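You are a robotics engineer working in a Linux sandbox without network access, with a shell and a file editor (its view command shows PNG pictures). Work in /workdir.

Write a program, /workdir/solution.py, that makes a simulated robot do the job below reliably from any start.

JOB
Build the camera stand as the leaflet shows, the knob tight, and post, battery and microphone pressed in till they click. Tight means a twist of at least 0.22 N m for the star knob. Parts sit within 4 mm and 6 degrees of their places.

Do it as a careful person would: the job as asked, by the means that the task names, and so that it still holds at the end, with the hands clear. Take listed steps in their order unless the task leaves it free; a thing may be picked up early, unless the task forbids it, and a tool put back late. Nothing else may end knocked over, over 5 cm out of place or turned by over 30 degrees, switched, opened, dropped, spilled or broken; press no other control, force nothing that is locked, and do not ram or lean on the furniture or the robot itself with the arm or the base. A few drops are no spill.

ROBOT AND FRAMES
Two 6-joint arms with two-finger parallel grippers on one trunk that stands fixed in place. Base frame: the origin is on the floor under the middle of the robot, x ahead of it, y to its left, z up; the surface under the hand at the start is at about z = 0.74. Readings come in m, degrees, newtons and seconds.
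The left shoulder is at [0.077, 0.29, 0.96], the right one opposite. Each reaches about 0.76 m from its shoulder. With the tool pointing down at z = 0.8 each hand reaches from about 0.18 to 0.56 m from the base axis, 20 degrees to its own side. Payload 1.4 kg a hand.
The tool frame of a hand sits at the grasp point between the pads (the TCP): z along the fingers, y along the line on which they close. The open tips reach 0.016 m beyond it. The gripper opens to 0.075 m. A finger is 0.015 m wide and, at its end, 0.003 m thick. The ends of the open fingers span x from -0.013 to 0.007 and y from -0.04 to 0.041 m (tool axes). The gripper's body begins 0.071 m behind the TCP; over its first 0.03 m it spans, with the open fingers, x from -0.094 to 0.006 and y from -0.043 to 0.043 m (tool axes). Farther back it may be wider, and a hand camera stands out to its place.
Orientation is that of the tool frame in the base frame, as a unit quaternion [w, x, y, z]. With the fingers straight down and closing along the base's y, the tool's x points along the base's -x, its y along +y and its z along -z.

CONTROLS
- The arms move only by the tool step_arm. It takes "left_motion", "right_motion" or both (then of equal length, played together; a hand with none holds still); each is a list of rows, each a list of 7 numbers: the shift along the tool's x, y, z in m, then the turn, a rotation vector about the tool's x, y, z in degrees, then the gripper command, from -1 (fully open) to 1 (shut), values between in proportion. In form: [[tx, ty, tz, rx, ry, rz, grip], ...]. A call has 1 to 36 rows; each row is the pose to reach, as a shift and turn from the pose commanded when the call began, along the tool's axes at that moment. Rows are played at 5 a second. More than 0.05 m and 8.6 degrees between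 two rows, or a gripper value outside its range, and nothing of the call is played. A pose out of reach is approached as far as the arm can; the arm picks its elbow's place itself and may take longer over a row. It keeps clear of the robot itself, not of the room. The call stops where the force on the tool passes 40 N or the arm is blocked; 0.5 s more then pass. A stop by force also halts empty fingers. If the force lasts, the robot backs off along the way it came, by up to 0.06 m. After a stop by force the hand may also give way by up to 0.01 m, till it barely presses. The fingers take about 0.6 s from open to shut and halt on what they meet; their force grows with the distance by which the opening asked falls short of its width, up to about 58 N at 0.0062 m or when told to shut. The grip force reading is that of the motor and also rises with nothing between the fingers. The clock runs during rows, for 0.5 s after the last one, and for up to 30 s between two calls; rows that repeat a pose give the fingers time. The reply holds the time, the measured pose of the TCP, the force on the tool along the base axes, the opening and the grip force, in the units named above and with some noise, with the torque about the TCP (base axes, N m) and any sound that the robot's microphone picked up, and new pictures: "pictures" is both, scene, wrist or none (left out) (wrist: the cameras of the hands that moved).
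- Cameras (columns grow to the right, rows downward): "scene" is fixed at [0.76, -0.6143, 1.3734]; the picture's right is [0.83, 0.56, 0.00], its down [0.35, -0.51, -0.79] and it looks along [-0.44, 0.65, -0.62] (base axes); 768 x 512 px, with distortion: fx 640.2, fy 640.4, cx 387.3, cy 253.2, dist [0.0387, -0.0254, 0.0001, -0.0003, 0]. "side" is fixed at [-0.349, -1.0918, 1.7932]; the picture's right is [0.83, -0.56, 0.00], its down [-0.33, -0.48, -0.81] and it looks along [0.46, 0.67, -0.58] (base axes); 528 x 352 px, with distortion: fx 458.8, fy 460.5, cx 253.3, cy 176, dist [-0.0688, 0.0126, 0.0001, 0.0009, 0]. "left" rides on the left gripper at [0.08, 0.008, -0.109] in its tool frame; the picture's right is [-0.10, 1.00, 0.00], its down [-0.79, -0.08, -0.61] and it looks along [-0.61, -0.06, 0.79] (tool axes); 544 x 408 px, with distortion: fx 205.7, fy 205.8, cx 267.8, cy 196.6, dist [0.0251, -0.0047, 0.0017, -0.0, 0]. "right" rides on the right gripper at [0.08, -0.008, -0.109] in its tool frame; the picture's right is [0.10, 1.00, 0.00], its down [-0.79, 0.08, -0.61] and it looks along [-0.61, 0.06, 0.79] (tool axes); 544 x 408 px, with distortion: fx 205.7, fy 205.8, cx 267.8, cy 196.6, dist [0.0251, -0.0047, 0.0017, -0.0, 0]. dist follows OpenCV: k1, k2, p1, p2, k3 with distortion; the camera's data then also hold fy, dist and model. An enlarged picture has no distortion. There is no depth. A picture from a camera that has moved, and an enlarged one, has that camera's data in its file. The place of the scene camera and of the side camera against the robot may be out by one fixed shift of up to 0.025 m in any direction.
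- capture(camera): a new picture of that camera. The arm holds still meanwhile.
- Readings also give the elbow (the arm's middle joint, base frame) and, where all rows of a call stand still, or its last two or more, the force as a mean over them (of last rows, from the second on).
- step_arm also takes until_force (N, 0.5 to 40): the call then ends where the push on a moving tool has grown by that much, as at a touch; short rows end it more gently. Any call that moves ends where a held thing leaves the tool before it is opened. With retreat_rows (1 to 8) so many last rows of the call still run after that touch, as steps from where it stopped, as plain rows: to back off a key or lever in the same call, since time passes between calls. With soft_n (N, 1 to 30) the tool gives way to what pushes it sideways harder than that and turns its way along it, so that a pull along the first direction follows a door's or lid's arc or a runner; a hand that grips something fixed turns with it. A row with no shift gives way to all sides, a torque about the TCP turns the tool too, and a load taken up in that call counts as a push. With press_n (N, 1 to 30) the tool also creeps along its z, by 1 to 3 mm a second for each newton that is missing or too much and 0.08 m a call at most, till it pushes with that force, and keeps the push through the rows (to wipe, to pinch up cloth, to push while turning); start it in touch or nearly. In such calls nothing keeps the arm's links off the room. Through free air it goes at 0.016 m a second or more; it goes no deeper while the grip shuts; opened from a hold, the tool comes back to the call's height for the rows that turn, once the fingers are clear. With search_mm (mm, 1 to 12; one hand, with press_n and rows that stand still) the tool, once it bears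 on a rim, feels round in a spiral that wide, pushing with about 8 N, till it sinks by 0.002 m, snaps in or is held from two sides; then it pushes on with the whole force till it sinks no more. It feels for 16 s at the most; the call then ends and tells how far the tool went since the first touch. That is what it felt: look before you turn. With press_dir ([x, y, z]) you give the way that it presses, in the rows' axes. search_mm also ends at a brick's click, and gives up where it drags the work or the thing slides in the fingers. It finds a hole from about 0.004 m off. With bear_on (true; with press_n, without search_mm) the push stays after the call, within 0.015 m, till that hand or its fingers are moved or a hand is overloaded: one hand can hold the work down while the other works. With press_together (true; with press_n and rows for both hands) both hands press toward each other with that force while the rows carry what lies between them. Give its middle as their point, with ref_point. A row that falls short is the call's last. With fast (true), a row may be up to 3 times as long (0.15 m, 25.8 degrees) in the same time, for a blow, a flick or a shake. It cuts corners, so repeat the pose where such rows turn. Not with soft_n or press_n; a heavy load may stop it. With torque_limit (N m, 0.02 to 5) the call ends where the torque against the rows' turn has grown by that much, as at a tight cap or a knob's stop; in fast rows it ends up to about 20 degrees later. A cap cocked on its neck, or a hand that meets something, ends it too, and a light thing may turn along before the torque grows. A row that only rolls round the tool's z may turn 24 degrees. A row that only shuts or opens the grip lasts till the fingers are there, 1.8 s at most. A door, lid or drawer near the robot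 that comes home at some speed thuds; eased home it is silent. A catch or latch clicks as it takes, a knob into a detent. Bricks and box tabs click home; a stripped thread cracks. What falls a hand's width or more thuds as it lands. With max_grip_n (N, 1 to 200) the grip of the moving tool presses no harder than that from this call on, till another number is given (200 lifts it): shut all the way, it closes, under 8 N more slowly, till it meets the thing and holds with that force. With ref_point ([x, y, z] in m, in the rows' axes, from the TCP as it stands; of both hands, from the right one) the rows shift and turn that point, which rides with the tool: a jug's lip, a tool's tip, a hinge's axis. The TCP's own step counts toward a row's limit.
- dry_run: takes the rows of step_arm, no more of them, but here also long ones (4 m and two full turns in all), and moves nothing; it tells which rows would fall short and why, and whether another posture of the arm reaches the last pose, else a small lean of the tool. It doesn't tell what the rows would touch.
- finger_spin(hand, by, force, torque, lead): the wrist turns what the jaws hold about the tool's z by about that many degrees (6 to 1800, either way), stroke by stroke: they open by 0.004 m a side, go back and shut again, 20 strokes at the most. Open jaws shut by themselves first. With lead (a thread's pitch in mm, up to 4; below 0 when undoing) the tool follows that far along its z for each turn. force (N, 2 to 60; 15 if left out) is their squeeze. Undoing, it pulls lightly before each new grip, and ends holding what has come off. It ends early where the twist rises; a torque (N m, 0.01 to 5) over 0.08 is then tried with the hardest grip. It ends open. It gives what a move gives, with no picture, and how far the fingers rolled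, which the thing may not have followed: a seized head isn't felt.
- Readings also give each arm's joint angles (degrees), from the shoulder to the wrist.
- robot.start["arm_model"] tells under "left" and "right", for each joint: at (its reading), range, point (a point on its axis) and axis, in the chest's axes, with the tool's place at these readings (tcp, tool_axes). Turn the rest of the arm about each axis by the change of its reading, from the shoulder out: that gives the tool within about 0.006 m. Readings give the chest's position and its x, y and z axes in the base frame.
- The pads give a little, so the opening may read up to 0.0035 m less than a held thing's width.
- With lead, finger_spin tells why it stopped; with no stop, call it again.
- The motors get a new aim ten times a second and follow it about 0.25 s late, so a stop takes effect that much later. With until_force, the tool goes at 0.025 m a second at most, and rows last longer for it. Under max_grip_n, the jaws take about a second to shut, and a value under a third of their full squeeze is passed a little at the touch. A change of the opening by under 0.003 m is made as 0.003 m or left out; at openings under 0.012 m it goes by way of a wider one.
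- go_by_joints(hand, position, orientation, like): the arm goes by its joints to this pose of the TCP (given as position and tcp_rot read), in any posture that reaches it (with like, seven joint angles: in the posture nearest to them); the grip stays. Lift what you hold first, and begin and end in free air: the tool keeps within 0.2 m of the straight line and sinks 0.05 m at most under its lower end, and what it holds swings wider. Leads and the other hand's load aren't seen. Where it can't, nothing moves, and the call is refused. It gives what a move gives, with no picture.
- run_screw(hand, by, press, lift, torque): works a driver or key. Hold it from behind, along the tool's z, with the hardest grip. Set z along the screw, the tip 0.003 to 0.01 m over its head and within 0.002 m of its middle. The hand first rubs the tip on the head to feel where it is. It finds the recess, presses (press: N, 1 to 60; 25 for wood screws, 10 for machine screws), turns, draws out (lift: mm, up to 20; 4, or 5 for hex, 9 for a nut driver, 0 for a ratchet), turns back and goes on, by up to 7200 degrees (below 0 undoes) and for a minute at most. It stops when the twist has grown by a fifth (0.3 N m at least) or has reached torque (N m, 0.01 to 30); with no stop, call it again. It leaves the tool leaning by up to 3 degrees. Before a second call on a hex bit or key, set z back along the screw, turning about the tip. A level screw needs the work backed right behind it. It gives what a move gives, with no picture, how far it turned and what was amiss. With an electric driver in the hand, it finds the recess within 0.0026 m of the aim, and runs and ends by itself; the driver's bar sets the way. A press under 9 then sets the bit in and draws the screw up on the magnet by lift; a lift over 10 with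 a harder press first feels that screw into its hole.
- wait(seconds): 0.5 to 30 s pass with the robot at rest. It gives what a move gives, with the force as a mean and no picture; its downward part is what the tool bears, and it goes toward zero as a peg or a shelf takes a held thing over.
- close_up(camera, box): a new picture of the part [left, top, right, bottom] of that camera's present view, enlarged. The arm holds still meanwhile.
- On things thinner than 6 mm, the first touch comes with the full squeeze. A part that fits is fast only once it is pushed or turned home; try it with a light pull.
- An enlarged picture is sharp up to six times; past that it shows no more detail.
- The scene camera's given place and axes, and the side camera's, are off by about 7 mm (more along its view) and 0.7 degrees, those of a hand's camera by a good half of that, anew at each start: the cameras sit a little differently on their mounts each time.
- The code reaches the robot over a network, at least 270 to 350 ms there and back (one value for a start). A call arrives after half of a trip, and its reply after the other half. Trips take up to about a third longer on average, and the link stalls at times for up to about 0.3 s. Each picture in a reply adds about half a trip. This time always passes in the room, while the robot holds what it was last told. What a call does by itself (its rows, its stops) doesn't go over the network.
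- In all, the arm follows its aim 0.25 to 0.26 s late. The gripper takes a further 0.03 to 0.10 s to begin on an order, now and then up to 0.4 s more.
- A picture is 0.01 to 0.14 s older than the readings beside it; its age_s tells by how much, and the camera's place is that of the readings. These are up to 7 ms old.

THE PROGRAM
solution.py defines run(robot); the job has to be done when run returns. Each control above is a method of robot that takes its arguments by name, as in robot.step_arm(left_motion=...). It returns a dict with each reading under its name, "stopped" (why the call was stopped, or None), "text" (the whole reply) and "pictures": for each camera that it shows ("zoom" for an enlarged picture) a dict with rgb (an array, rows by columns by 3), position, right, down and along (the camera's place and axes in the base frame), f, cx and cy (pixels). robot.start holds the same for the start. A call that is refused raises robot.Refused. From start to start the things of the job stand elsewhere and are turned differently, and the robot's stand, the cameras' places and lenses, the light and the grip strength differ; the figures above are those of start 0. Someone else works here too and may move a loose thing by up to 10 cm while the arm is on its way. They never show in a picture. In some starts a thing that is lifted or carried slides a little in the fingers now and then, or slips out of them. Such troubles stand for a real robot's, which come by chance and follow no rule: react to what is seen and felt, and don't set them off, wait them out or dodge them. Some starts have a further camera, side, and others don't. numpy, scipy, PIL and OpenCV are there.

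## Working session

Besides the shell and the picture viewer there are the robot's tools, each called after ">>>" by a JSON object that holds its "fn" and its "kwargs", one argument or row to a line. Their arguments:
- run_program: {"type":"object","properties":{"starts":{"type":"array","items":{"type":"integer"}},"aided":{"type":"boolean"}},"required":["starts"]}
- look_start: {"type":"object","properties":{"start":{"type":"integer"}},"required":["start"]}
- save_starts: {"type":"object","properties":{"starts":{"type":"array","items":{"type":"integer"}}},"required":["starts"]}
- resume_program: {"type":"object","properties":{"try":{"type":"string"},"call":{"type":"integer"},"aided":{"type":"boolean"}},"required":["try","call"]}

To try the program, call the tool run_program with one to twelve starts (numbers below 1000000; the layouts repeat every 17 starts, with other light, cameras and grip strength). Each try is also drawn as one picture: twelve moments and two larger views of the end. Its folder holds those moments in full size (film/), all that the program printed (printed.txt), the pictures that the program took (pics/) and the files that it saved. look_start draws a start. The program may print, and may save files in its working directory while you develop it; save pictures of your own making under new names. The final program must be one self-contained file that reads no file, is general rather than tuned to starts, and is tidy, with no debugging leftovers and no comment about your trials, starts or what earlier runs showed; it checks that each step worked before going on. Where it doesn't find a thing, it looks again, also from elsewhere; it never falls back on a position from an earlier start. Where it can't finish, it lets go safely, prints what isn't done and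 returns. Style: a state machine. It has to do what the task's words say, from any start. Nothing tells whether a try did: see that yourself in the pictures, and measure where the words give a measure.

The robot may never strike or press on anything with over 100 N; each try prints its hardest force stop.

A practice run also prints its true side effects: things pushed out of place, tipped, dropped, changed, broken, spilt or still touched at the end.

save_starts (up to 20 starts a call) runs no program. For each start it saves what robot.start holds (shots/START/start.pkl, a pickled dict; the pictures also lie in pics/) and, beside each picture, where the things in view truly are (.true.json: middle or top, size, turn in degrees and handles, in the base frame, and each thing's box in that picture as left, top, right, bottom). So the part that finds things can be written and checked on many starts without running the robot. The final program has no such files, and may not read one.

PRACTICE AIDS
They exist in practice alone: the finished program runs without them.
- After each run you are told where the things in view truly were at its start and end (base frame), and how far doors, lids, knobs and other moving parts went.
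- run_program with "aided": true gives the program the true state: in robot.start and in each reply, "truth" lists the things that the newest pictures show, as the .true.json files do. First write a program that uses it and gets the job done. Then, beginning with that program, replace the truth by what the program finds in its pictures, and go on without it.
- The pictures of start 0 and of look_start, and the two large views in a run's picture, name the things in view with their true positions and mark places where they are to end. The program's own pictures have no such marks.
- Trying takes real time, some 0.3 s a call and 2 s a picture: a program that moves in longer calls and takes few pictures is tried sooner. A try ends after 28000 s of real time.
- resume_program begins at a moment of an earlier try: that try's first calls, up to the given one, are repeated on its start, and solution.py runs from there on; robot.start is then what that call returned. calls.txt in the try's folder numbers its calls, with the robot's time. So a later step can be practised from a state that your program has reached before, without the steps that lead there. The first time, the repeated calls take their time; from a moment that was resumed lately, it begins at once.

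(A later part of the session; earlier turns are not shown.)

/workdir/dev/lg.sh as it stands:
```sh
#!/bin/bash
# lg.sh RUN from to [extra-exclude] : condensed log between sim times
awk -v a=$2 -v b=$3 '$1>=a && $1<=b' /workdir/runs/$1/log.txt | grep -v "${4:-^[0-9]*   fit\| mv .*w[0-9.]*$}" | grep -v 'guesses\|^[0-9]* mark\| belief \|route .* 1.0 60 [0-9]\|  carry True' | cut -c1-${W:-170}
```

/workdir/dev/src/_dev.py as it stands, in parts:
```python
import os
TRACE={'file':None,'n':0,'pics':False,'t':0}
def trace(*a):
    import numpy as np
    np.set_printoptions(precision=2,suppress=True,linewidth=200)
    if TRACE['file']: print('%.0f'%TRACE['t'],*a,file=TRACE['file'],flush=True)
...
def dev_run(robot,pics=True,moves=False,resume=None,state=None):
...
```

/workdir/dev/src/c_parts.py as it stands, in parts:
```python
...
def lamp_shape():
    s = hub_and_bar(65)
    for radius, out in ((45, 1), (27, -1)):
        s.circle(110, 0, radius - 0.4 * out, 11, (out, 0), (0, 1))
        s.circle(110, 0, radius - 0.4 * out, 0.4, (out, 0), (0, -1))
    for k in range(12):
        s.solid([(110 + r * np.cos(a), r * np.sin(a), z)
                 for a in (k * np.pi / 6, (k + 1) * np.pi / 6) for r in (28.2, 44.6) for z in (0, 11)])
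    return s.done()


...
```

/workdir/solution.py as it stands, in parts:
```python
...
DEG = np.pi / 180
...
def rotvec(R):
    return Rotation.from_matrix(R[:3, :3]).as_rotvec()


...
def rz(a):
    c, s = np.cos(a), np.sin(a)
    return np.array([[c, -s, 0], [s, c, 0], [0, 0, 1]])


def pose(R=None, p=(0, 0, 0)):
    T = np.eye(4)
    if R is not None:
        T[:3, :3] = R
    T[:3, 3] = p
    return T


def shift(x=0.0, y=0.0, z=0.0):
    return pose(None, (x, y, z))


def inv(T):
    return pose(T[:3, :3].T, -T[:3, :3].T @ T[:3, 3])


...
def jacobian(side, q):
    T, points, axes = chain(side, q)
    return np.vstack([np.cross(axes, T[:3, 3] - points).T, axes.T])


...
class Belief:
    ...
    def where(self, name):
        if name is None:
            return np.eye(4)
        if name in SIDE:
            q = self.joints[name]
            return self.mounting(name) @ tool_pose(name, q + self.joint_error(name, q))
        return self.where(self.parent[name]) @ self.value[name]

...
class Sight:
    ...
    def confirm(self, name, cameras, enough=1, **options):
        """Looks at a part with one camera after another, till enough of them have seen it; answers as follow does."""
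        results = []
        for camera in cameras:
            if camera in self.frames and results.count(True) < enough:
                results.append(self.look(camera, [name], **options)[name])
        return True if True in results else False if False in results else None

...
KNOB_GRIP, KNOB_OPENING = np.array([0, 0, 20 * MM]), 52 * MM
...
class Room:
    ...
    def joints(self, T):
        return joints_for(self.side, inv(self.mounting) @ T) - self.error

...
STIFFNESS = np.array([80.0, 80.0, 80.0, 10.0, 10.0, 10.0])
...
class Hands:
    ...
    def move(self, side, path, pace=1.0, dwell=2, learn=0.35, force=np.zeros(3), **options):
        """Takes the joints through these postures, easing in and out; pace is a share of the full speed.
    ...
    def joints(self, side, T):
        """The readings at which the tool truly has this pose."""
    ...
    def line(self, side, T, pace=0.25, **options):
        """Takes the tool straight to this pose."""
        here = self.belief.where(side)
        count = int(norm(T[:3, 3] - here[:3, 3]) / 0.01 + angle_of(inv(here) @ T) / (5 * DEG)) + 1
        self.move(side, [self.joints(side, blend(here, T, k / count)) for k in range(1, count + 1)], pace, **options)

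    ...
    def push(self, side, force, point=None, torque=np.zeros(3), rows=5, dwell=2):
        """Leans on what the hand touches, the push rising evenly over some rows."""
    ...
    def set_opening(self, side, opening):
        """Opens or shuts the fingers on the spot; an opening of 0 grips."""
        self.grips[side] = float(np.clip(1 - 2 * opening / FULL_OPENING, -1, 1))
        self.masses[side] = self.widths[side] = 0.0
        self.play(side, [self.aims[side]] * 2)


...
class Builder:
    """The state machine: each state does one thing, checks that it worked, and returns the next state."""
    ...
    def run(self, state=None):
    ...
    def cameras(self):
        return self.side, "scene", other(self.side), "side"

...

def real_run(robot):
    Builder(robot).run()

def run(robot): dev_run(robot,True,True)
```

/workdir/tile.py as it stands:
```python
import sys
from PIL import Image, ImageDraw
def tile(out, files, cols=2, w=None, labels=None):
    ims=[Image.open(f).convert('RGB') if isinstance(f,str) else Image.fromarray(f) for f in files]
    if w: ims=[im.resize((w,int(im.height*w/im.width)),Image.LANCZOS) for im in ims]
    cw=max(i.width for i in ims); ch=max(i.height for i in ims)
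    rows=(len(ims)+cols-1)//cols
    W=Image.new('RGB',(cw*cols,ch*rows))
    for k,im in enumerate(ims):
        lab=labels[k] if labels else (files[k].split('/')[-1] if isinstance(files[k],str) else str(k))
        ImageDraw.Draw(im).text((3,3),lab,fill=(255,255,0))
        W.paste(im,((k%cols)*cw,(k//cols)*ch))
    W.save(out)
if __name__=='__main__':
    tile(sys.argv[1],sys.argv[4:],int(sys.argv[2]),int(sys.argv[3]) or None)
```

```bash
cd /workdir; grep '== turn' runs/011_start6/log.txt | tail -2; cat > dev/build.py <<'EOF'
"""build.py dev [pics moves resume state] [+exp.py] | final : writes /workdir/solution.py"""
import glob,sys,re
extra=[a[1:] for a in sys.argv if a.startswith('+')];sys.argv=[a for a in sys.argv if not a.startswith('+')]
files=sorted(glob.glob('/workdir/dev/src/[a-z]*.py'))+extra;text=''.join(open(f).read() for f in files)
if sys.argv[1]=='dev':
    args=sys.argv[2:4]
    if len(sys.argv)>4: args+=[repr('/workdir/runs/%s/st/%s.pkl'%tuple(sys.argv[4].split(':')))]+[repr(a) for a in sys.argv[5:]]
    text=open('/workdir/dev/src/_dev.py').read()+text.replace('def run(robot):','def real_run(robot):')+'\ndef run(robot): dev_run(robot,%s)\n'%(','.join(args) or 'True')
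    text="import os\nfor k in ('OMP_NUM_THREADS','OPENBLAS_NUM_THREADS'): os.environ[k]='1'\n"+text
else:
    text=''.join(l for l in text.splitlines(True) if not l.rstrip().endswith('#dev'))
compile(text,'solution.py','exec');open('/workdir/solution.py','w').write(text);print(len(text.splitlines()),'lines')
EOF
cat > dev/x1.py <<'EOF'

def exp(self):
    belief, hands, side, stroke = self.belief, self.hands, self.side, self.stroke
    hands.line(side, shift(*belief.where("knob")[:3, 3]) @ stroke[0])
    self.sight.confirm("knob", self.cameras(), 2)
    centre = belief.where("knob")[:3, 3]
    hands.set_opening(side, 0)
    before=belief.where(side)
    def rep(tag,look=False):
        r=TRACE['reply'];lead=hands.aims[side]-belief.joints[side]-hands.leans[side]
        w=np.linalg.solve(jacobian(side,belief.joints[side]).T,STIFFNESS*lead)
        tr=''
        if look:
            r2=self.robot.capture(camera='scene');tr=[(t['name'][:10],t['yaw'],t['centre']) for t in r2['truth'] if t['name'] in('star knob','stand plate')]
            if tag=='first': trace([t for t in r2['truth'] if t['name']=='star knob'])
        trace(tag,'turned %.1f'%(-rotvec(belief.where(side) @ inv(before))[2]/DEG),'T',r[side+'_ft_torque'],'own',w[3:],w[:3],hands.sounds,tr)
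    T=lambda a:shift(*centre)@pose(rz(-a*DEG))@stroke[0]
    hands.move(side,[hands.joints(side,T(a)) for a in (10,20,30,36)],0.9,learn=0,force=-4*Z);rep('first',True)
    a=36
    for k in range(14):
        a+=4;hands.move(side,[hands.joints(side,T(a))],0.5,learn=0,force=-4*Z);rep('step %d'%a)
        if a+rotvec(belief.where(side) @ inv(before))[2]/DEG>2.2: break
    for tq in (0.3,0.3,0.3,0.4,0.4,0.4,0.5,0.5,0.5,0.6,0.6,0.6,0.8,0.8,0.8,1.0,1.0,1.0,1.3,1.3,1.3,1.6,1.6,1.6):
        hands.push(side,-(4 if tq<0.9 else 20)*Z,centre,-tq*Z,rows=3);rep('tq %.1f'%tq,True)
    hands.push(side,np.zeros(3));hands.set_opening(side,KNOB_OPENING);rep('open',True)
Builder.exp=exp
EOF
cd dev; python3 build.py dev True False 011_start6:$(grep '== turn' ../runs/011_start6/log.txt | tail -1 | awk '{print $NF}') exp +x1.py
```

```text
697 == turn knob call 378
719 == turn knob call 387
2619 lines
```

>>> {"fn": "resume_program", "kwargs": {
  "try": "011_start6",
  "call": 387,
  "aided": true
}}

```text
start 6: the program ran to its end; ended at 796 s after 59 calls; force stops 0; side effects: none; picture: runs/012_start6/film.png
truly, at the start (base frame, m): stand plate middle [0.386, 0.012, 0.76], turned -85.0 degrees; ring lamp middle [0.548, 0.002, 0.75], turned -83.0 degrees; square spacer middle [0.249, 0.205, 0.754], turned -58.0 degrees; camera arm middle [0.247, -0.092, 0.75], turned -80.0 degrees; video camera middle [0.408, -0.192, 0.78], turned -119.0 degrees; square post middle [0.53, 0.218, 0.838], turned -91.0 degrees; star knob middle [0.58, 0.32, 0.753], turned 129.0 degrees; camera battery middle [0.515, -0.151, 0.75], turned -57.0 degrees; microphone middle [0.501, 0.161, 0.75], turned 50.0 degrees; post block middle [0.497, 0.218, 0.757], turned -91.0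 degrees; swap box lid flap middle [0.39, -0.348, 0.741], turned to 0.0 degrees (shut 90.0, open 0.0); swap box left lid wing middle [0.274, -0.451, 0.741], turned to 0.0 degrees (shut 90.0, open 0.0)
truly, at the end (base frame, m): stand plate middle [0.386, 0.012, 0.76], turned -85.0 degrees; ring lamp middle [0.385, 0.016, 0.862], turned -86.0 degrees; square spacer middle [0.38, 0.087, 0.886], turned -86.0 degrees; camera arm middle [0.384, 0.023, 0.91], turned -86.0 degrees; video camera middle [0.408, -0.192, 0.78], turned -119.0 degrees; square post middle [0.38, 0.086, 0.842], turned -85.0 degrees; star knob middle [0.38, 0.086, 0.933], turned -45.0 degrees; camera battery middle [0.515, -0.151, 0.75], turned -57.0 degrees; microphone middle [0.501, 0.161, 0.75], turned 50.0 degrees; post block middle [0.497, 0.219, 0.757], turned -91.0 degrees; stand leaflet middle [0.758, -0.061, 0.873], turned -89.0 degrees; swap box lid flap middle [0.39, -0.348, 0.741], turned to 0.0 degrees (shut 90.0, open 0.0)
truly, parts that move: swap box lid flap turns from 90 (shut) to 0 (open) degrees: 0 at the start, 0 to 0 on the way, 0 at the end; swap box left lid wing turns from 90 (shut) to 0 (open) degrees: 0 at the start, 0 to 0 on the way, 0 at the end; swap box lid turns from 90 (shut) to 0 (open) degrees: 0 at the start, 0 to 0 on the way, 0 at the end; swap box right lid wing turns from 90 (shut) to 0 (open) degrees: 0 at the start, 0 to 0 on the way, 0 at the end; swap box left back ear turns from 90 (shut) to 0 (open) degrees: 0 at the start, 0 to 0 on the way, 0 at the end; swap box back wall turns from 90 (shut) to 0 (open) degrees: -0 at the start, -0 to -0 on the way, -0 at the end
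```

```bash
cd /workdir; grep -v ' fit \| mv ' runs/012_start6/log.txt | sed 's/stand plate\|stand plat/P/; s/star knob/K/' | cut -c1-215
```

```text
0 == exp knob call 387
727 [{'name': 'K', 'centre': [0.38, 0.087, 0.933], 'size': [0.04, 0.04, 0.026], 'yaw': -16.0, 'tilt': 0, 'foot_top_z': [0.92, 0.946]}]
727 first turned 34.3 T [0.44, 0.55, 0.28] own [-0.57 -0.64 -0.42] [-2.24  2.43 -4.34]  [('P', -85.0, [0.386, 0.012, 0.76]), ('K', -16.0, [0.38, 0.087, 0.933])]
730 step 40 turned 37.9 T [0.35, 0.44, 0.36] own [-0.2   0.09 -0.45] [ 0.75  0.96 -3.38]  
732 step 44 turned 41.5 T [0.45, 0.43, 0.41] own [-0.62 -0.53 -0.56] [-1.66  2.61 -4.47]  
734 tq 0.3 turned 41.7 T [0.46, 0.54, 0.21] own [-0.03  0.01 -0.26] [-0.02  0.12 -3.94]  [('P', -85.0, [0.386, 0.012, 0.76]), ('K', -23.0, [0.38, 0.087, 0.933])]
736 tq 0.3 turned 41.8 T [0.4, 0.53, 0.16] own [ 0.05  0.08 -0.28] [ 0.26 -0.23 -3.87]  [('P', -85.0, [0.386, 0.012, 0.76]), ('K', -23.0, [0.38, 0.087, 0.933])]
738 tq 0.3 turned 41.9 T [0.33, 0.41, 0.15] own [-0.03  0.   -0.28] [-0.02  0.09 -4.02]  [('P', -85.0, [0.386, 0.012, 0.76]), ('K', -23.0, [0.38, 0.087, 0.933])]
741 tq 0.4 turned 42.1 T [0.42, 0.48, 0.26] own [-0.04  0.01 -0.37] [-0.03  0.07 -3.95]  [('P', -85.0, [0.386, 0.012, 0.76]), ('K', -23.0, [0.38, 0.087, 0.933])]
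743 tq 0.4 turned 42.4 T [0.49, 0.49, 0.31] own [ 0.04  0.04 -0.34] [ 0.04 -0.24 -3.84]  [('P', -85.0, [0.386, 0.012, 0.76]), ('K', -24.0, [0.38, 0.087, 0.933])]
746 tq 0.4 turned 42.6 T [0.43, 0.45, 0.23] own [ 0.01  0.01 -0.36] [-0.02 -0.08 -4.03]  [('P', -85.0, [0.386, 0.012, 0.76]), ('K', -24.0, [0.38, 0.087, 0.933])]
748 tq 0.5 turned 43.1 T [0.47, 0.35, 0.29] own [ 0.02  0.06 -0.42] [ 0.12 -0.09 -3.85]  [('P', -85.0, [0.386, 0.012, 0.76]), ('K', -24.0, [0.38, 0.087, 0.933])]
751 tq 0.5 turned 43.4 T [0.35, 0.53, 0.33] own [-0.02  0.07 -0.44] [ 0.17  0.06 -3.98]  [('P', -85.0, [0.386, 0.012, 0.76]), ('K', -24.0, [0.38, 0.087, 0.933])]
753 tq 0.5 turned 43.8 T [0.34, 0.23, 0.29] own [-0.   -0.06 -0.43] [-0.36 -0.06 -4.02]  [('P', -85.0, [0.386, 0.012, 0.76]), ('K', -25.0, [0.38, 0.087, 0.933])]
756 tq 0.6 turned 44.4 T [0.11, 0.06, 0.38] own [-0.19 -0.24 -0.53] [-1.03  0.73 -4.52]  [('P', -85.0, [0.386, 0.012, 0.76]), ('K', -25.0, [0.38, 0.087, 0.933])]
758 tq 0.6 turned 44.9 T [0.16, 0.12, 0.44] own [ 0.04  0.03 -0.51] [-0.02 -0.2  -3.9 ]  [('P', -85.0, [0.386, 0.012, 0.76]), ('K', -25.0, [0.38, 0.087, 0.933])]
760 tq 0.6 turned 45.4 T [0.14, 0.03, 0.43] own [ 0.04  0.03 -0.51] [-0.02 -0.2  -3.9 ]  [('P', -85.0, [0.386, 0.012, 0.76]), ('K', -26.0, [0.38, 0.087, 0.933])]
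763 tq 0.8 turned 46.7 T [0.17, 0.12, 0.43] own [ 0.13 -0.02 -0.56] [-0.3  -0.61 -3.84]  [('P', -85.0, [0.386, 0.012, 0.76]), ('K', -27.0, [0.38, 0.087, 0.933])]
766 tq 0.8 turned 47.4 T [0.0, 0.1, 0.59] own [-0.01  0.   -0.67] [-0.14  0.01 -3.98]  [('P', -85.0, [0.386, 0.012, 0.76]), ('K', -27.0, [0.38, 0.086, 0.933])]
768 tq 0.8 turned 48.4 T [0.05, 0.01, 0.55] own [ 0.08  0.05 -0.61] [-0.01 -0.4  -3.8 ]  [('P', -85.0, [0.386, 0.012, 0.76]), ('K', -28.0, [0.38, 0.087, 0.933])]
770 tq 1.0 turned 50.1 T [-0.15, -0.15, 0.64] own [ 0.12  0.16 -0.7 ] [  0.12  -0.65 -19.01]  [('P', -85.0, [0.386, 0.012, 0.76]), ('K', -30.0, [0.38, 0.086, 0.933])]
773 tq 1.0 turned 51.1 T [-0.15, -0.26, 0.65] own [-0.22 -0.28 -0.85] [ -1.46   0.72 -20.58]  [('P', -85.0, [0.386, 0.012, 0.76]), ('K', -30.0, [0.38, 0.086, 0.933])]
776 tq 1.0 turned 52.1 T [-0.02, -0.12, 0.69] own [-0.06 -0.09 -0.83] [ -0.75   0.01 -20.21]  [('P', -85.0, [0.386, 0.012, 0.76]), ('K', -31.0, [0.38, 0.087, 0.933])]
778 tq 1.3 turned 54.5 T [-0.27, -0.2, 0.7] own [ 0.31  0.31 -0.86] [  0.64  -1.47 -19.25]  [('P', -85.0, [0.386, 0.012, 0.76]), ('K', -34.0, [0.38, 0.086, 0.933])]
780 tq 1.3 turned 56.4 T [-0.17, -0.11, 0.75] own [ 0.5   0.58 -0.91] [  1.74  -2.24 -18.64]  [('P', -85.0, [0.386, 0.012, 0.76]), ('K', -35.0, [0.38, 0.086, 0.933])]
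783 tq 1.3 turned 58.4 T [-0.22, -0.17, 0.81] own [ 0.37  0.5  -0.92] [  1.39  -1.75 -18.89]  [('P', -85.0, [0.386, 0.012, 0.76]), ('K', -37.0, [0.38, 0.086, 0.933])]
785 tq 1.6 turned 61.4 T [-0.3, -0.16, 0.93] own [ 0.19  0.06 -1.07] [ -0.38  -0.97 -19.66]  [('P', -85.0, [0.386, 0.012, 0.76]), ('K', -40.0, [0.38, 0.086, 0.933])]
788 tq 1.6 turned 64.1 T [-0.31, -0.16, 0.99] own [ 0.29  0.17 -1.1 ] [ -0.02  -1.47 -19.4 ]  [('P', -85.0, [0.386, 0.012, 0.76]), ('K', -42.0, [0.38, 0.086, 0.933])]
790 tq 1.6 turned 66.8 T [-0.16, -0.16, 1.03] own [ 0.19 -0.02 -1.11] [ -0.74  -1.06 -19.77]  [('P', -85.0, [0.386, 0.012, 0.76]), ('K', -45.0, [0.38, 0.086, 0.933])]
795 open turned 66.7 T [0.04, 0.0, -0.04] own [ 0.06  0.05 -0.02] [ 0.08 -0.42 -0.5 ]  [('P', -85.0, [0.386, 0.012, 0.76]), ('K', -45.0, [0.38, 0.086, 0.933])]
795 cpu 3 real 190 rss 154
```

```bash
cd /workdir/dev; python3 - <<'EOF'
s=open('x1.py').read()
i=s.index('    a=36');j=s.index('    hands.push(side,np.zeros(3))')
s=s[:i]+'''    a=36
    for k in range(12):
        a+=10;hands.move(side,[hands.joints(side,T(a))],0.5,learn=0,force=-(4 if a<80 else 22)*Z);rep('step %d'%a,True)
        if 'crack' in hands.sounds: break
'''+s[j:]
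open('x1.py','w').write(s)
EOF
python3 build.py dev True False 011_start6:387 exp +x1.py
```

```text
2617 lines
```

>>> {"fn": "resume_program", "kwargs": {
  "try": "011_start6",
  "call": 387,
  "aided": true
}}

```text
start 6: the program ran to its end; ended at 772 s after 33 calls; force stops 0; side effects: none; picture: runs/013_start6/film.png
truly, at the start (base frame, m): stand plate middle [0.386, 0.012, 0.76], turned -85.0 degrees; ring lamp middle [0.548, 0.002, 0.75], turned -83.0 degrees; square spacer middle [0.249, 0.205, 0.754], turned -58.0 degrees; camera arm middle [0.247, -0.092, 0.75], turned -80.0 degrees; video camera middle [0.408, -0.192, 0.78], turned -119.0 degrees; square post middle [0.53, 0.218, 0.838], turned -91.0 degrees; star knob middle [0.58, 0.32, 0.753], turned 129.0 degrees; camera battery middle [0.515, -0.151, 0.75], turned -57.0 degrees; microphone middle [0.501, 0.161, 0.75], turned 50.0 degrees; post block middle [0.497, 0.218, 0.757], turned -91.0 degrees; swap box lid flap middle [0.39, -0.348, 0.741], turned to 0.0 degrees (shut 90.0, open 0.0); swap box left lid wing middle [0.274, -0.451, 0.741], turned to 0.0 degrees (shut 90.0, open 0.0)
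truly, at the end (base frame, m): stand plate middle [0.386, 0.012, 0.76], turned -85.0 degrees; ring lamp middle [0.386, 0.016, 0.862], turned -86.0 degrees; square spacer middle [0.38, 0.087, 0.886], turned -86.0 degrees; camera arm middle [0.385, 0.023, 0.91], turned -86.0 degrees; video camera middle [0.408, -0.192, 0.78], turned -119.0 degrees; square post middle [0.38, 0.086, 0.842], turned -85.0 degrees; star knob middle [0.38, 0.086, 0.933], turned -61.0 degrees; camera battery middle [0.515, -0.151, 0.75], turned -57.0 degrees; microphone middle [0.501, 0.161, 0.75], turned 50.0 degrees; post block middle [0.497, 0.219, 0.757], turned -91.0 degrees; stand leaflet middle [0.758, -0.061, 0.873], turned -89.0 degrees; swap box lid flap middle [0.39, -0.348, 0.741], turned to 0.0 degrees (shut 90.0, open 0.0)
truly, parts that move: swap box lid flap turns from 90 (shut) to 0 (open) degrees: 0 at the start, 0 to 0 on the way, 0 at the end; swap box left lid wing turns from 90 (shut) to 0 (open) degrees: 0 at the start, 0 to 0 on the way, 0 at the end
```

```bash
cd /workdir; grep -v ' fit \| mv ' runs/013_start6/log.txt | sed 's/stand plate\|stand plat/P/; s/star knob/K/' | cut -c1-215
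```

```text
0 == exp knob call 387
727 [{'name': 'K', 'centre': [0.38, 0.087, 0.933], 'size': [0.04, 0.04, 0.026], 'yaw': -16.0, 'tilt': 0, 'foot_top_z': [0.92, 0.946]}]
727 first turned 34.3 T [0.44, 0.55, 0.28] own [-0.57 -0.63 -0.42] [-2.22  2.43 -4.34]  [('P', -85.0, [0.386, 0.012, 0.76]), ('K', -16.0, [0.38, 0.087, 0.933])]
730 step 46 turned 43.4 T [0.02, 0.03, 0.46] own [-0.99 -1.1  -0.61] [-3.98  4.1  -5.43]  [('P', -85.0, [0.386, 0.012, 0.76]), ('K', -25.0, [0.38, 0.086, 0.933])]
733 step 56 turned 52.0 T [0.15, 0.06, 0.68] own [-0.91 -1.03 -0.83] [-3.48  3.95 -5.17]  [('P', -85.0, [0.386, 0.012, 0.76]), ('K', -33.0, [0.38, 0.087, 0.933])]
736 step 66 turned 60.4 T [0.31, 0.2, 0.86] own [-0.37 -0.17 -1.05] [-0.01  1.98 -3.4 ]  [('P', -85.0, [0.386, 0.012, 0.76]), ('K', -40.0, [0.38, 0.087, 0.933])]
740 step 76 turned 69.3 T [0.24, 0.16, 1.09] own [-0.09  0.1  -1.21] [ 1.3   0.76 -3.28]  [('P', -85.0, [0.386, 0.012, 0.76]), ('K', -48.0, [0.38, 0.087, 0.933])]
743 step 86 turned 77.9 T [0.41, 0.12, 1.26] own [-0.36 -0.08 -1.41] [  0.35   1.92 -20.52]  [('P', -85.0, [0.386, 0.012, 0.76]), ('K', -53.0, [0.38, 0.087, 0.933])]
746 step 96 turned 87.9 T [0.22, 0.08, 1.23] own [ 0.13  0.41 -1.39] [  2.01   0.07 -18.04]  [('P', -85.0, [0.386, 0.012, 0.76]), ('K', -58.0, [0.38, 0.087, 0.933])]
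750 step 106 turned 100.8 T [0.05, -0.09, 0.87] own [-0.09  0.15 -0.93] [  0.69   0.8  -18.5 ]  [('P', -85.0, [0.386, 0.012, 0.76]), ('K', -58.0, [0.38, 0.087, 0.933])]
753 step 116 turned 108.3 T [0.22, -0.25, 1.21] own [-0.47 -0.1  -1.34] [ -0.24   2.45 -19.01]  [('P', -85.0, [0.386, 0.012, 0.76]), ('K', -59.0, [0.38, 0.087, 0.933])]
757 step 126 turned 120.8 T [-0.06, -0.1, 0.78] own [ 0.17  0.45 -0.92] [  1.57  -0.24 -17.04]  [('P', -85.0, [0.386, 0.012, 0.76]), ('K', -60.0, [0.38, 0.086, 0.933])]
760 step 136 turned 129.0 T [0.08, -0.13, 1.19] own [-0.17  0.1  -1.21] [ -0.08   1.32 -17.58]  [('P', -85.0, [0.386, 0.012, 0.76]), ('K', -60.0, [0.38, 0.087, 0.933])]
763 step 146 turned 140.5 T [0.11, -0.37, 0.83] own [-0.16 -0.03 -0.95] [ -0.92   0.84 -17.54]  [('P', -85.0, [0.386, 0.012, 0.76]), ('K', -61.0, [0.38, 0.087, 0.933])]
766 step 156 turned 150.1 T [-0.06, -0.4, 0.87] own [ 0.01  0.51 -1.03] [  1.02  -0.14 -16.6 ]  [('P', -85.0, [0.386, 0.012, 0.76]), ('K', -61.0, [0.38, 0.087, 0.933])]
771 open turned 149.8 T [-0.02, 0.02, 0.01] own [ 0.3   0.44 -0.04] [ 1.63 -1.4   0.49]  [('P', -85.0, [0.386, 0.012, 0.76]), ('K', -61.0, [0.38, 0.086, 0.933])]
771 cpu 2 real 138 rss 154
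```

```bash
cd /workdir; python3 tile.py view/v.png 3 1500 runs/011_start0/ov/10[345].jpg
```

```text
(no output)
```

View /workdir/view/v.png

```text
read_image /workdir/view/v.png failed: ret.returncode=1, ret.stderr=b'convert: the picture is 4500x1130 pixels; each side may be at most 4096\n'
```

```bash
cd /workdir; python3 tile.py view/v.png 3 500 runs/011_start0/ov/10[345].jpg
```

```text
(no output)
```

View /workdir/view/v.png

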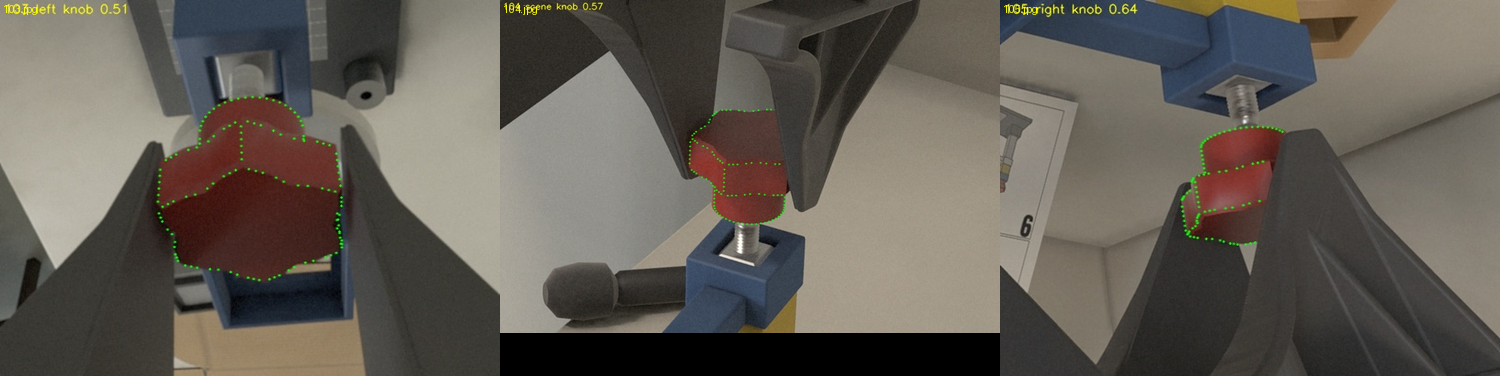

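```bash
cd /workdir; W=190 dev/lg.sh 011_start5 684 712 '^[0-9]*   fit' | cut -c1-190 | tail -16; echo; W=250 dev/lg.sh 011_start6 728 760 '^[0-9]*   fit' | tail -14; echo; for s in 1 5 6; do grep ' plan \|== search\|no route' runs/011_start$s/log.txt | sed 's/np.float64//' | head -22 | grep -v ' [1-7] False' | cut -c1-120 | head -9; done
```

```text
685 == look_ahead camera call 401
685 == choose camera call 401
685 plan camera 0 False ('right', 1.18, np.float64(0.046), [5.0, 0.0, 61.0], 'skew', 0, 'tilt', 30, None)
692     mv l 17 [ 283.9  252.1 1033.9] lead [-0.35 -0.14  0.33 -0.61  0.21 -0.12] F [ 1.  -0.9  1.7] w51.8
692 == approach camera call 402
693     mv r 2 [ 284.9 -253.3 1027.4] lead [ 0.12 -0.59  0.43 -0.05 -0.2  -0.08] F [0.2 0.  0.4] w60.7
696     mv r 12 [ 521.6 -182.6  857.5] lead [ 0.52 -0.48  0.78 -0.72  0.3   0.43] F [-2.9 -1.5 -0.2] w60.7
701     mv r 8 [ 538.1 -190.2  820.8] lead [ 0.07 -0.33  0.77 -0.93 -0.34 -0.29] F [-2.4 -0.6  0.3] w60.7
704     mv r 7 [ 550.3 -197.6  804.1] lead [ 0.06 -0.07  0.81 -1.2  -0.42 -0.13] F [-3.1 -0.7  0.5] w60.7
704 pick miss [-3.2   0.17 -1.1 ] [ 0.13 -0.19  0.03]
706     mv r 5 [ 546.5 -198.2  800. ] lead [ 0.3  -0.58  0.47 -0.44 -0.22  0.2 ] F [ 1.7  0.6 -0.7] w60.7
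706 pick miss [ 1.86 -2.12  1.06] [0.2  0.22 0.01]
709     mv r 5 [ 550.7 -196.9  804.5] lead [ 0.38 -0.44  0.88 -0.7  -0.09  0.1 ] F [-3. -1.  0.] w60.7
709 pick miss [-3.97  1.19 -1.64] [-0.17 -0.21  0.25]
709 !! MISHAP the hand does not get to the camera
709 == recover camera call 415

738     mv r 2 [ 261.4 -226.3 1147.5] lead [ 0.16  0.02 -0.01  0.18  0.02  0.19] F [-0.1  0.3  0. ] w74.5
744     mv r 22 [ 413.5 -201.4  859.4] lead [ 0.15  0.41  0.43 -0.48 -0.16  0.09] F [0.6 0.2 0.8] w74.5
744   shifted camera camera
744 !! MISHAP out of reach
744 == recover camera call 403
749     mv r 5 [ 420.4 -206.3  909.6] lead [-0.05 -0.45 -0.05  0.13  0.01 -0.3 ] F [ 0.4  0.3 -0.9] w74.5
749 == next_step camera call 405
749 == look_ahead camera call 405
749 == choose camera call 405
749 plan camera 0 False ('right', 0.5, np.float64(0.046), [3.0, 0.0, 62.0], 'skew', 0, 'tilt', 15, None)
752     mv l 5 [ 280.8  243.3 1030.5] lead [-1.89  1.16 -1.05  0.05 -1.91 -3.5 ] F [-1.4 -0.4 -1.9] w52.0
752 == approach camera call 406
753     mv r 2 [ 420.8 -207.   909.9] lead [-0.03 -0.46  0.01  0.1  -0.2  -0.21] F [-1. -0. -1.] w60.5
757     mv r 15 [ 394.9 -212.   872.8] lead [-0.04 -0.34  0.44 -0.2  -0.36  0.2 ] F [2.4 0.6 0.7] w60.5

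23 plan post 0 False ('left', 0.45, (0.016), [-0.0, -4.0, 127.0], 'skew', 0, 'tilt', 23, None)
53 plan post 0 False ('left', 0.32, (0.016), [0.0, -4.0, 127.0], 'skew', 0, 'tilt', 22, None)
103 plan lamp 0 False ('left', 4.94, (0.03), [-2.0, 0.0, 19.0], 'skew', 0, 'tilt', 23, [0.42, 0.28])
129 plan lamp 0 False ('left', 4.21, (0.03), [-3.0, -0.0, 19.0], 'skew', 0, 'tilt', 23, [0.42, 0.28])
158 plan lamp 0 False ('left', 0.69, (0.03), [-3.0, 0.0, 22.0], 'skew', 0, 'tilt', 15, None)
176 plan lamp 0 False ('left', 0.26, (0.03), [-3.0, -0.0, 22.0], 'skew', 0, 'tilt', 14, None)
220 plan spacer 0 False ('left', 0.29, (0.028), [0.0, 3.0, 22.0], 'skew', 0, 'tilt', 7, None)
244 plan spacer 0 False ('left', 0.2, (0.028), [-0.0, 3.0, 20.0], 'skew', 0, 'tilt', 7, None)
298 plan arm 0 False ('left', 1.15, (0.03), [0.0, 0.0, 19.0], 'skew', 0, 'tilt', 7, None)
66 plan post 0 False ('left', 0.48, (0.016), [-0.0, -4.0, 127.0], 'skew', 0, 'tilt', 22, None)
95 plan post 0 False ('left', 0.31, (0.016), [0.0, -5.0, 125.0], 'skew', 0, 'tilt', 21, None)
144 plan lamp 0 False ('right', 9.37, (0.018000000000000002), [146.0, 6.0, 18.0], 'skew', 0, 'tilt', 38, [0.34, -0.12])
168 plan lamp 0 False ('right', 0.9, (0.018000000000000002), [147.0, 5.0, 17.0], 'skew', 0, 'tilt', 37, None)
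274 plan lamp 0 False ('right', 0.81, (0.018000000000000002), [146.0, 7.0, 16.0], 'skew', 0, 'tilt', 36, None)
358 plan spacer 0 False ('left', 1.52, (0.028), [-6.0, 0.0, 25.0], 'skew', 0, 'tilt', 38, None)
383 plan spacer 0 False ('left', 0.97, (0.028), [-7.0, -0.0, 23.0], 'skew', 0, 'tilt', 37, None)
409 plan arm 0 False ('left', 1.22, (0.03), [0.0, 0.0, 19.0], 'skew', 0, 'tilt', 8, None)
429 plan arm 0 False ('left', 0.97, (0.03), [0.0, -0.0, 18.0], 'skew', 0, 'tilt', 7, None)
87 plan post 0 False ('left', 0.13, (0.016), [-0.0, -3.0, 128.0], 'skew', 0, 'tilt', 7, None)
115 plan post 0 False ('left', 0.08, (0.016), [0.0, -3.0, 124.0], 'skew', 0, 'tilt', 7, None)
151 plan lamp 0 False ('left', 0.84, (0.03), [-3.0, 0.0, 22.0], 'skew', 0, 'tilt', 15, None)
174 plan lamp 0 False ('left', 0.22, (0.03), [-4.0, 0.0, 22.0], 'skew', 0, 'tilt', 15, None)
210 plan spacer 0 False ('left', 0.6, (0.028), [0.0, 3.0, 17.0], 'skew', 0, 'tilt', 0, None)
229 plan spacer 0 False ('left', 0.46, (0.028), [0.0, 3.0, 16.0], 'skew', 0, 'tilt', 0, None)
272 plan arm 0 False ('right', 1.18, (0.03), [4.0, 0.0, 18.0], 'skew', 0, 'tilt', 22, None)
303 plan arm 0 False ('right', 0.58, (0.03), [5.0, 0.0, 18.0], 'skew', 0, 'tilt', 23, None)
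345 plan knob 0 False ('left', 0.19, (0.0385), [-4.0, 0.0, 22.0], 'skew', 0, 'tilt', 15, None)
```

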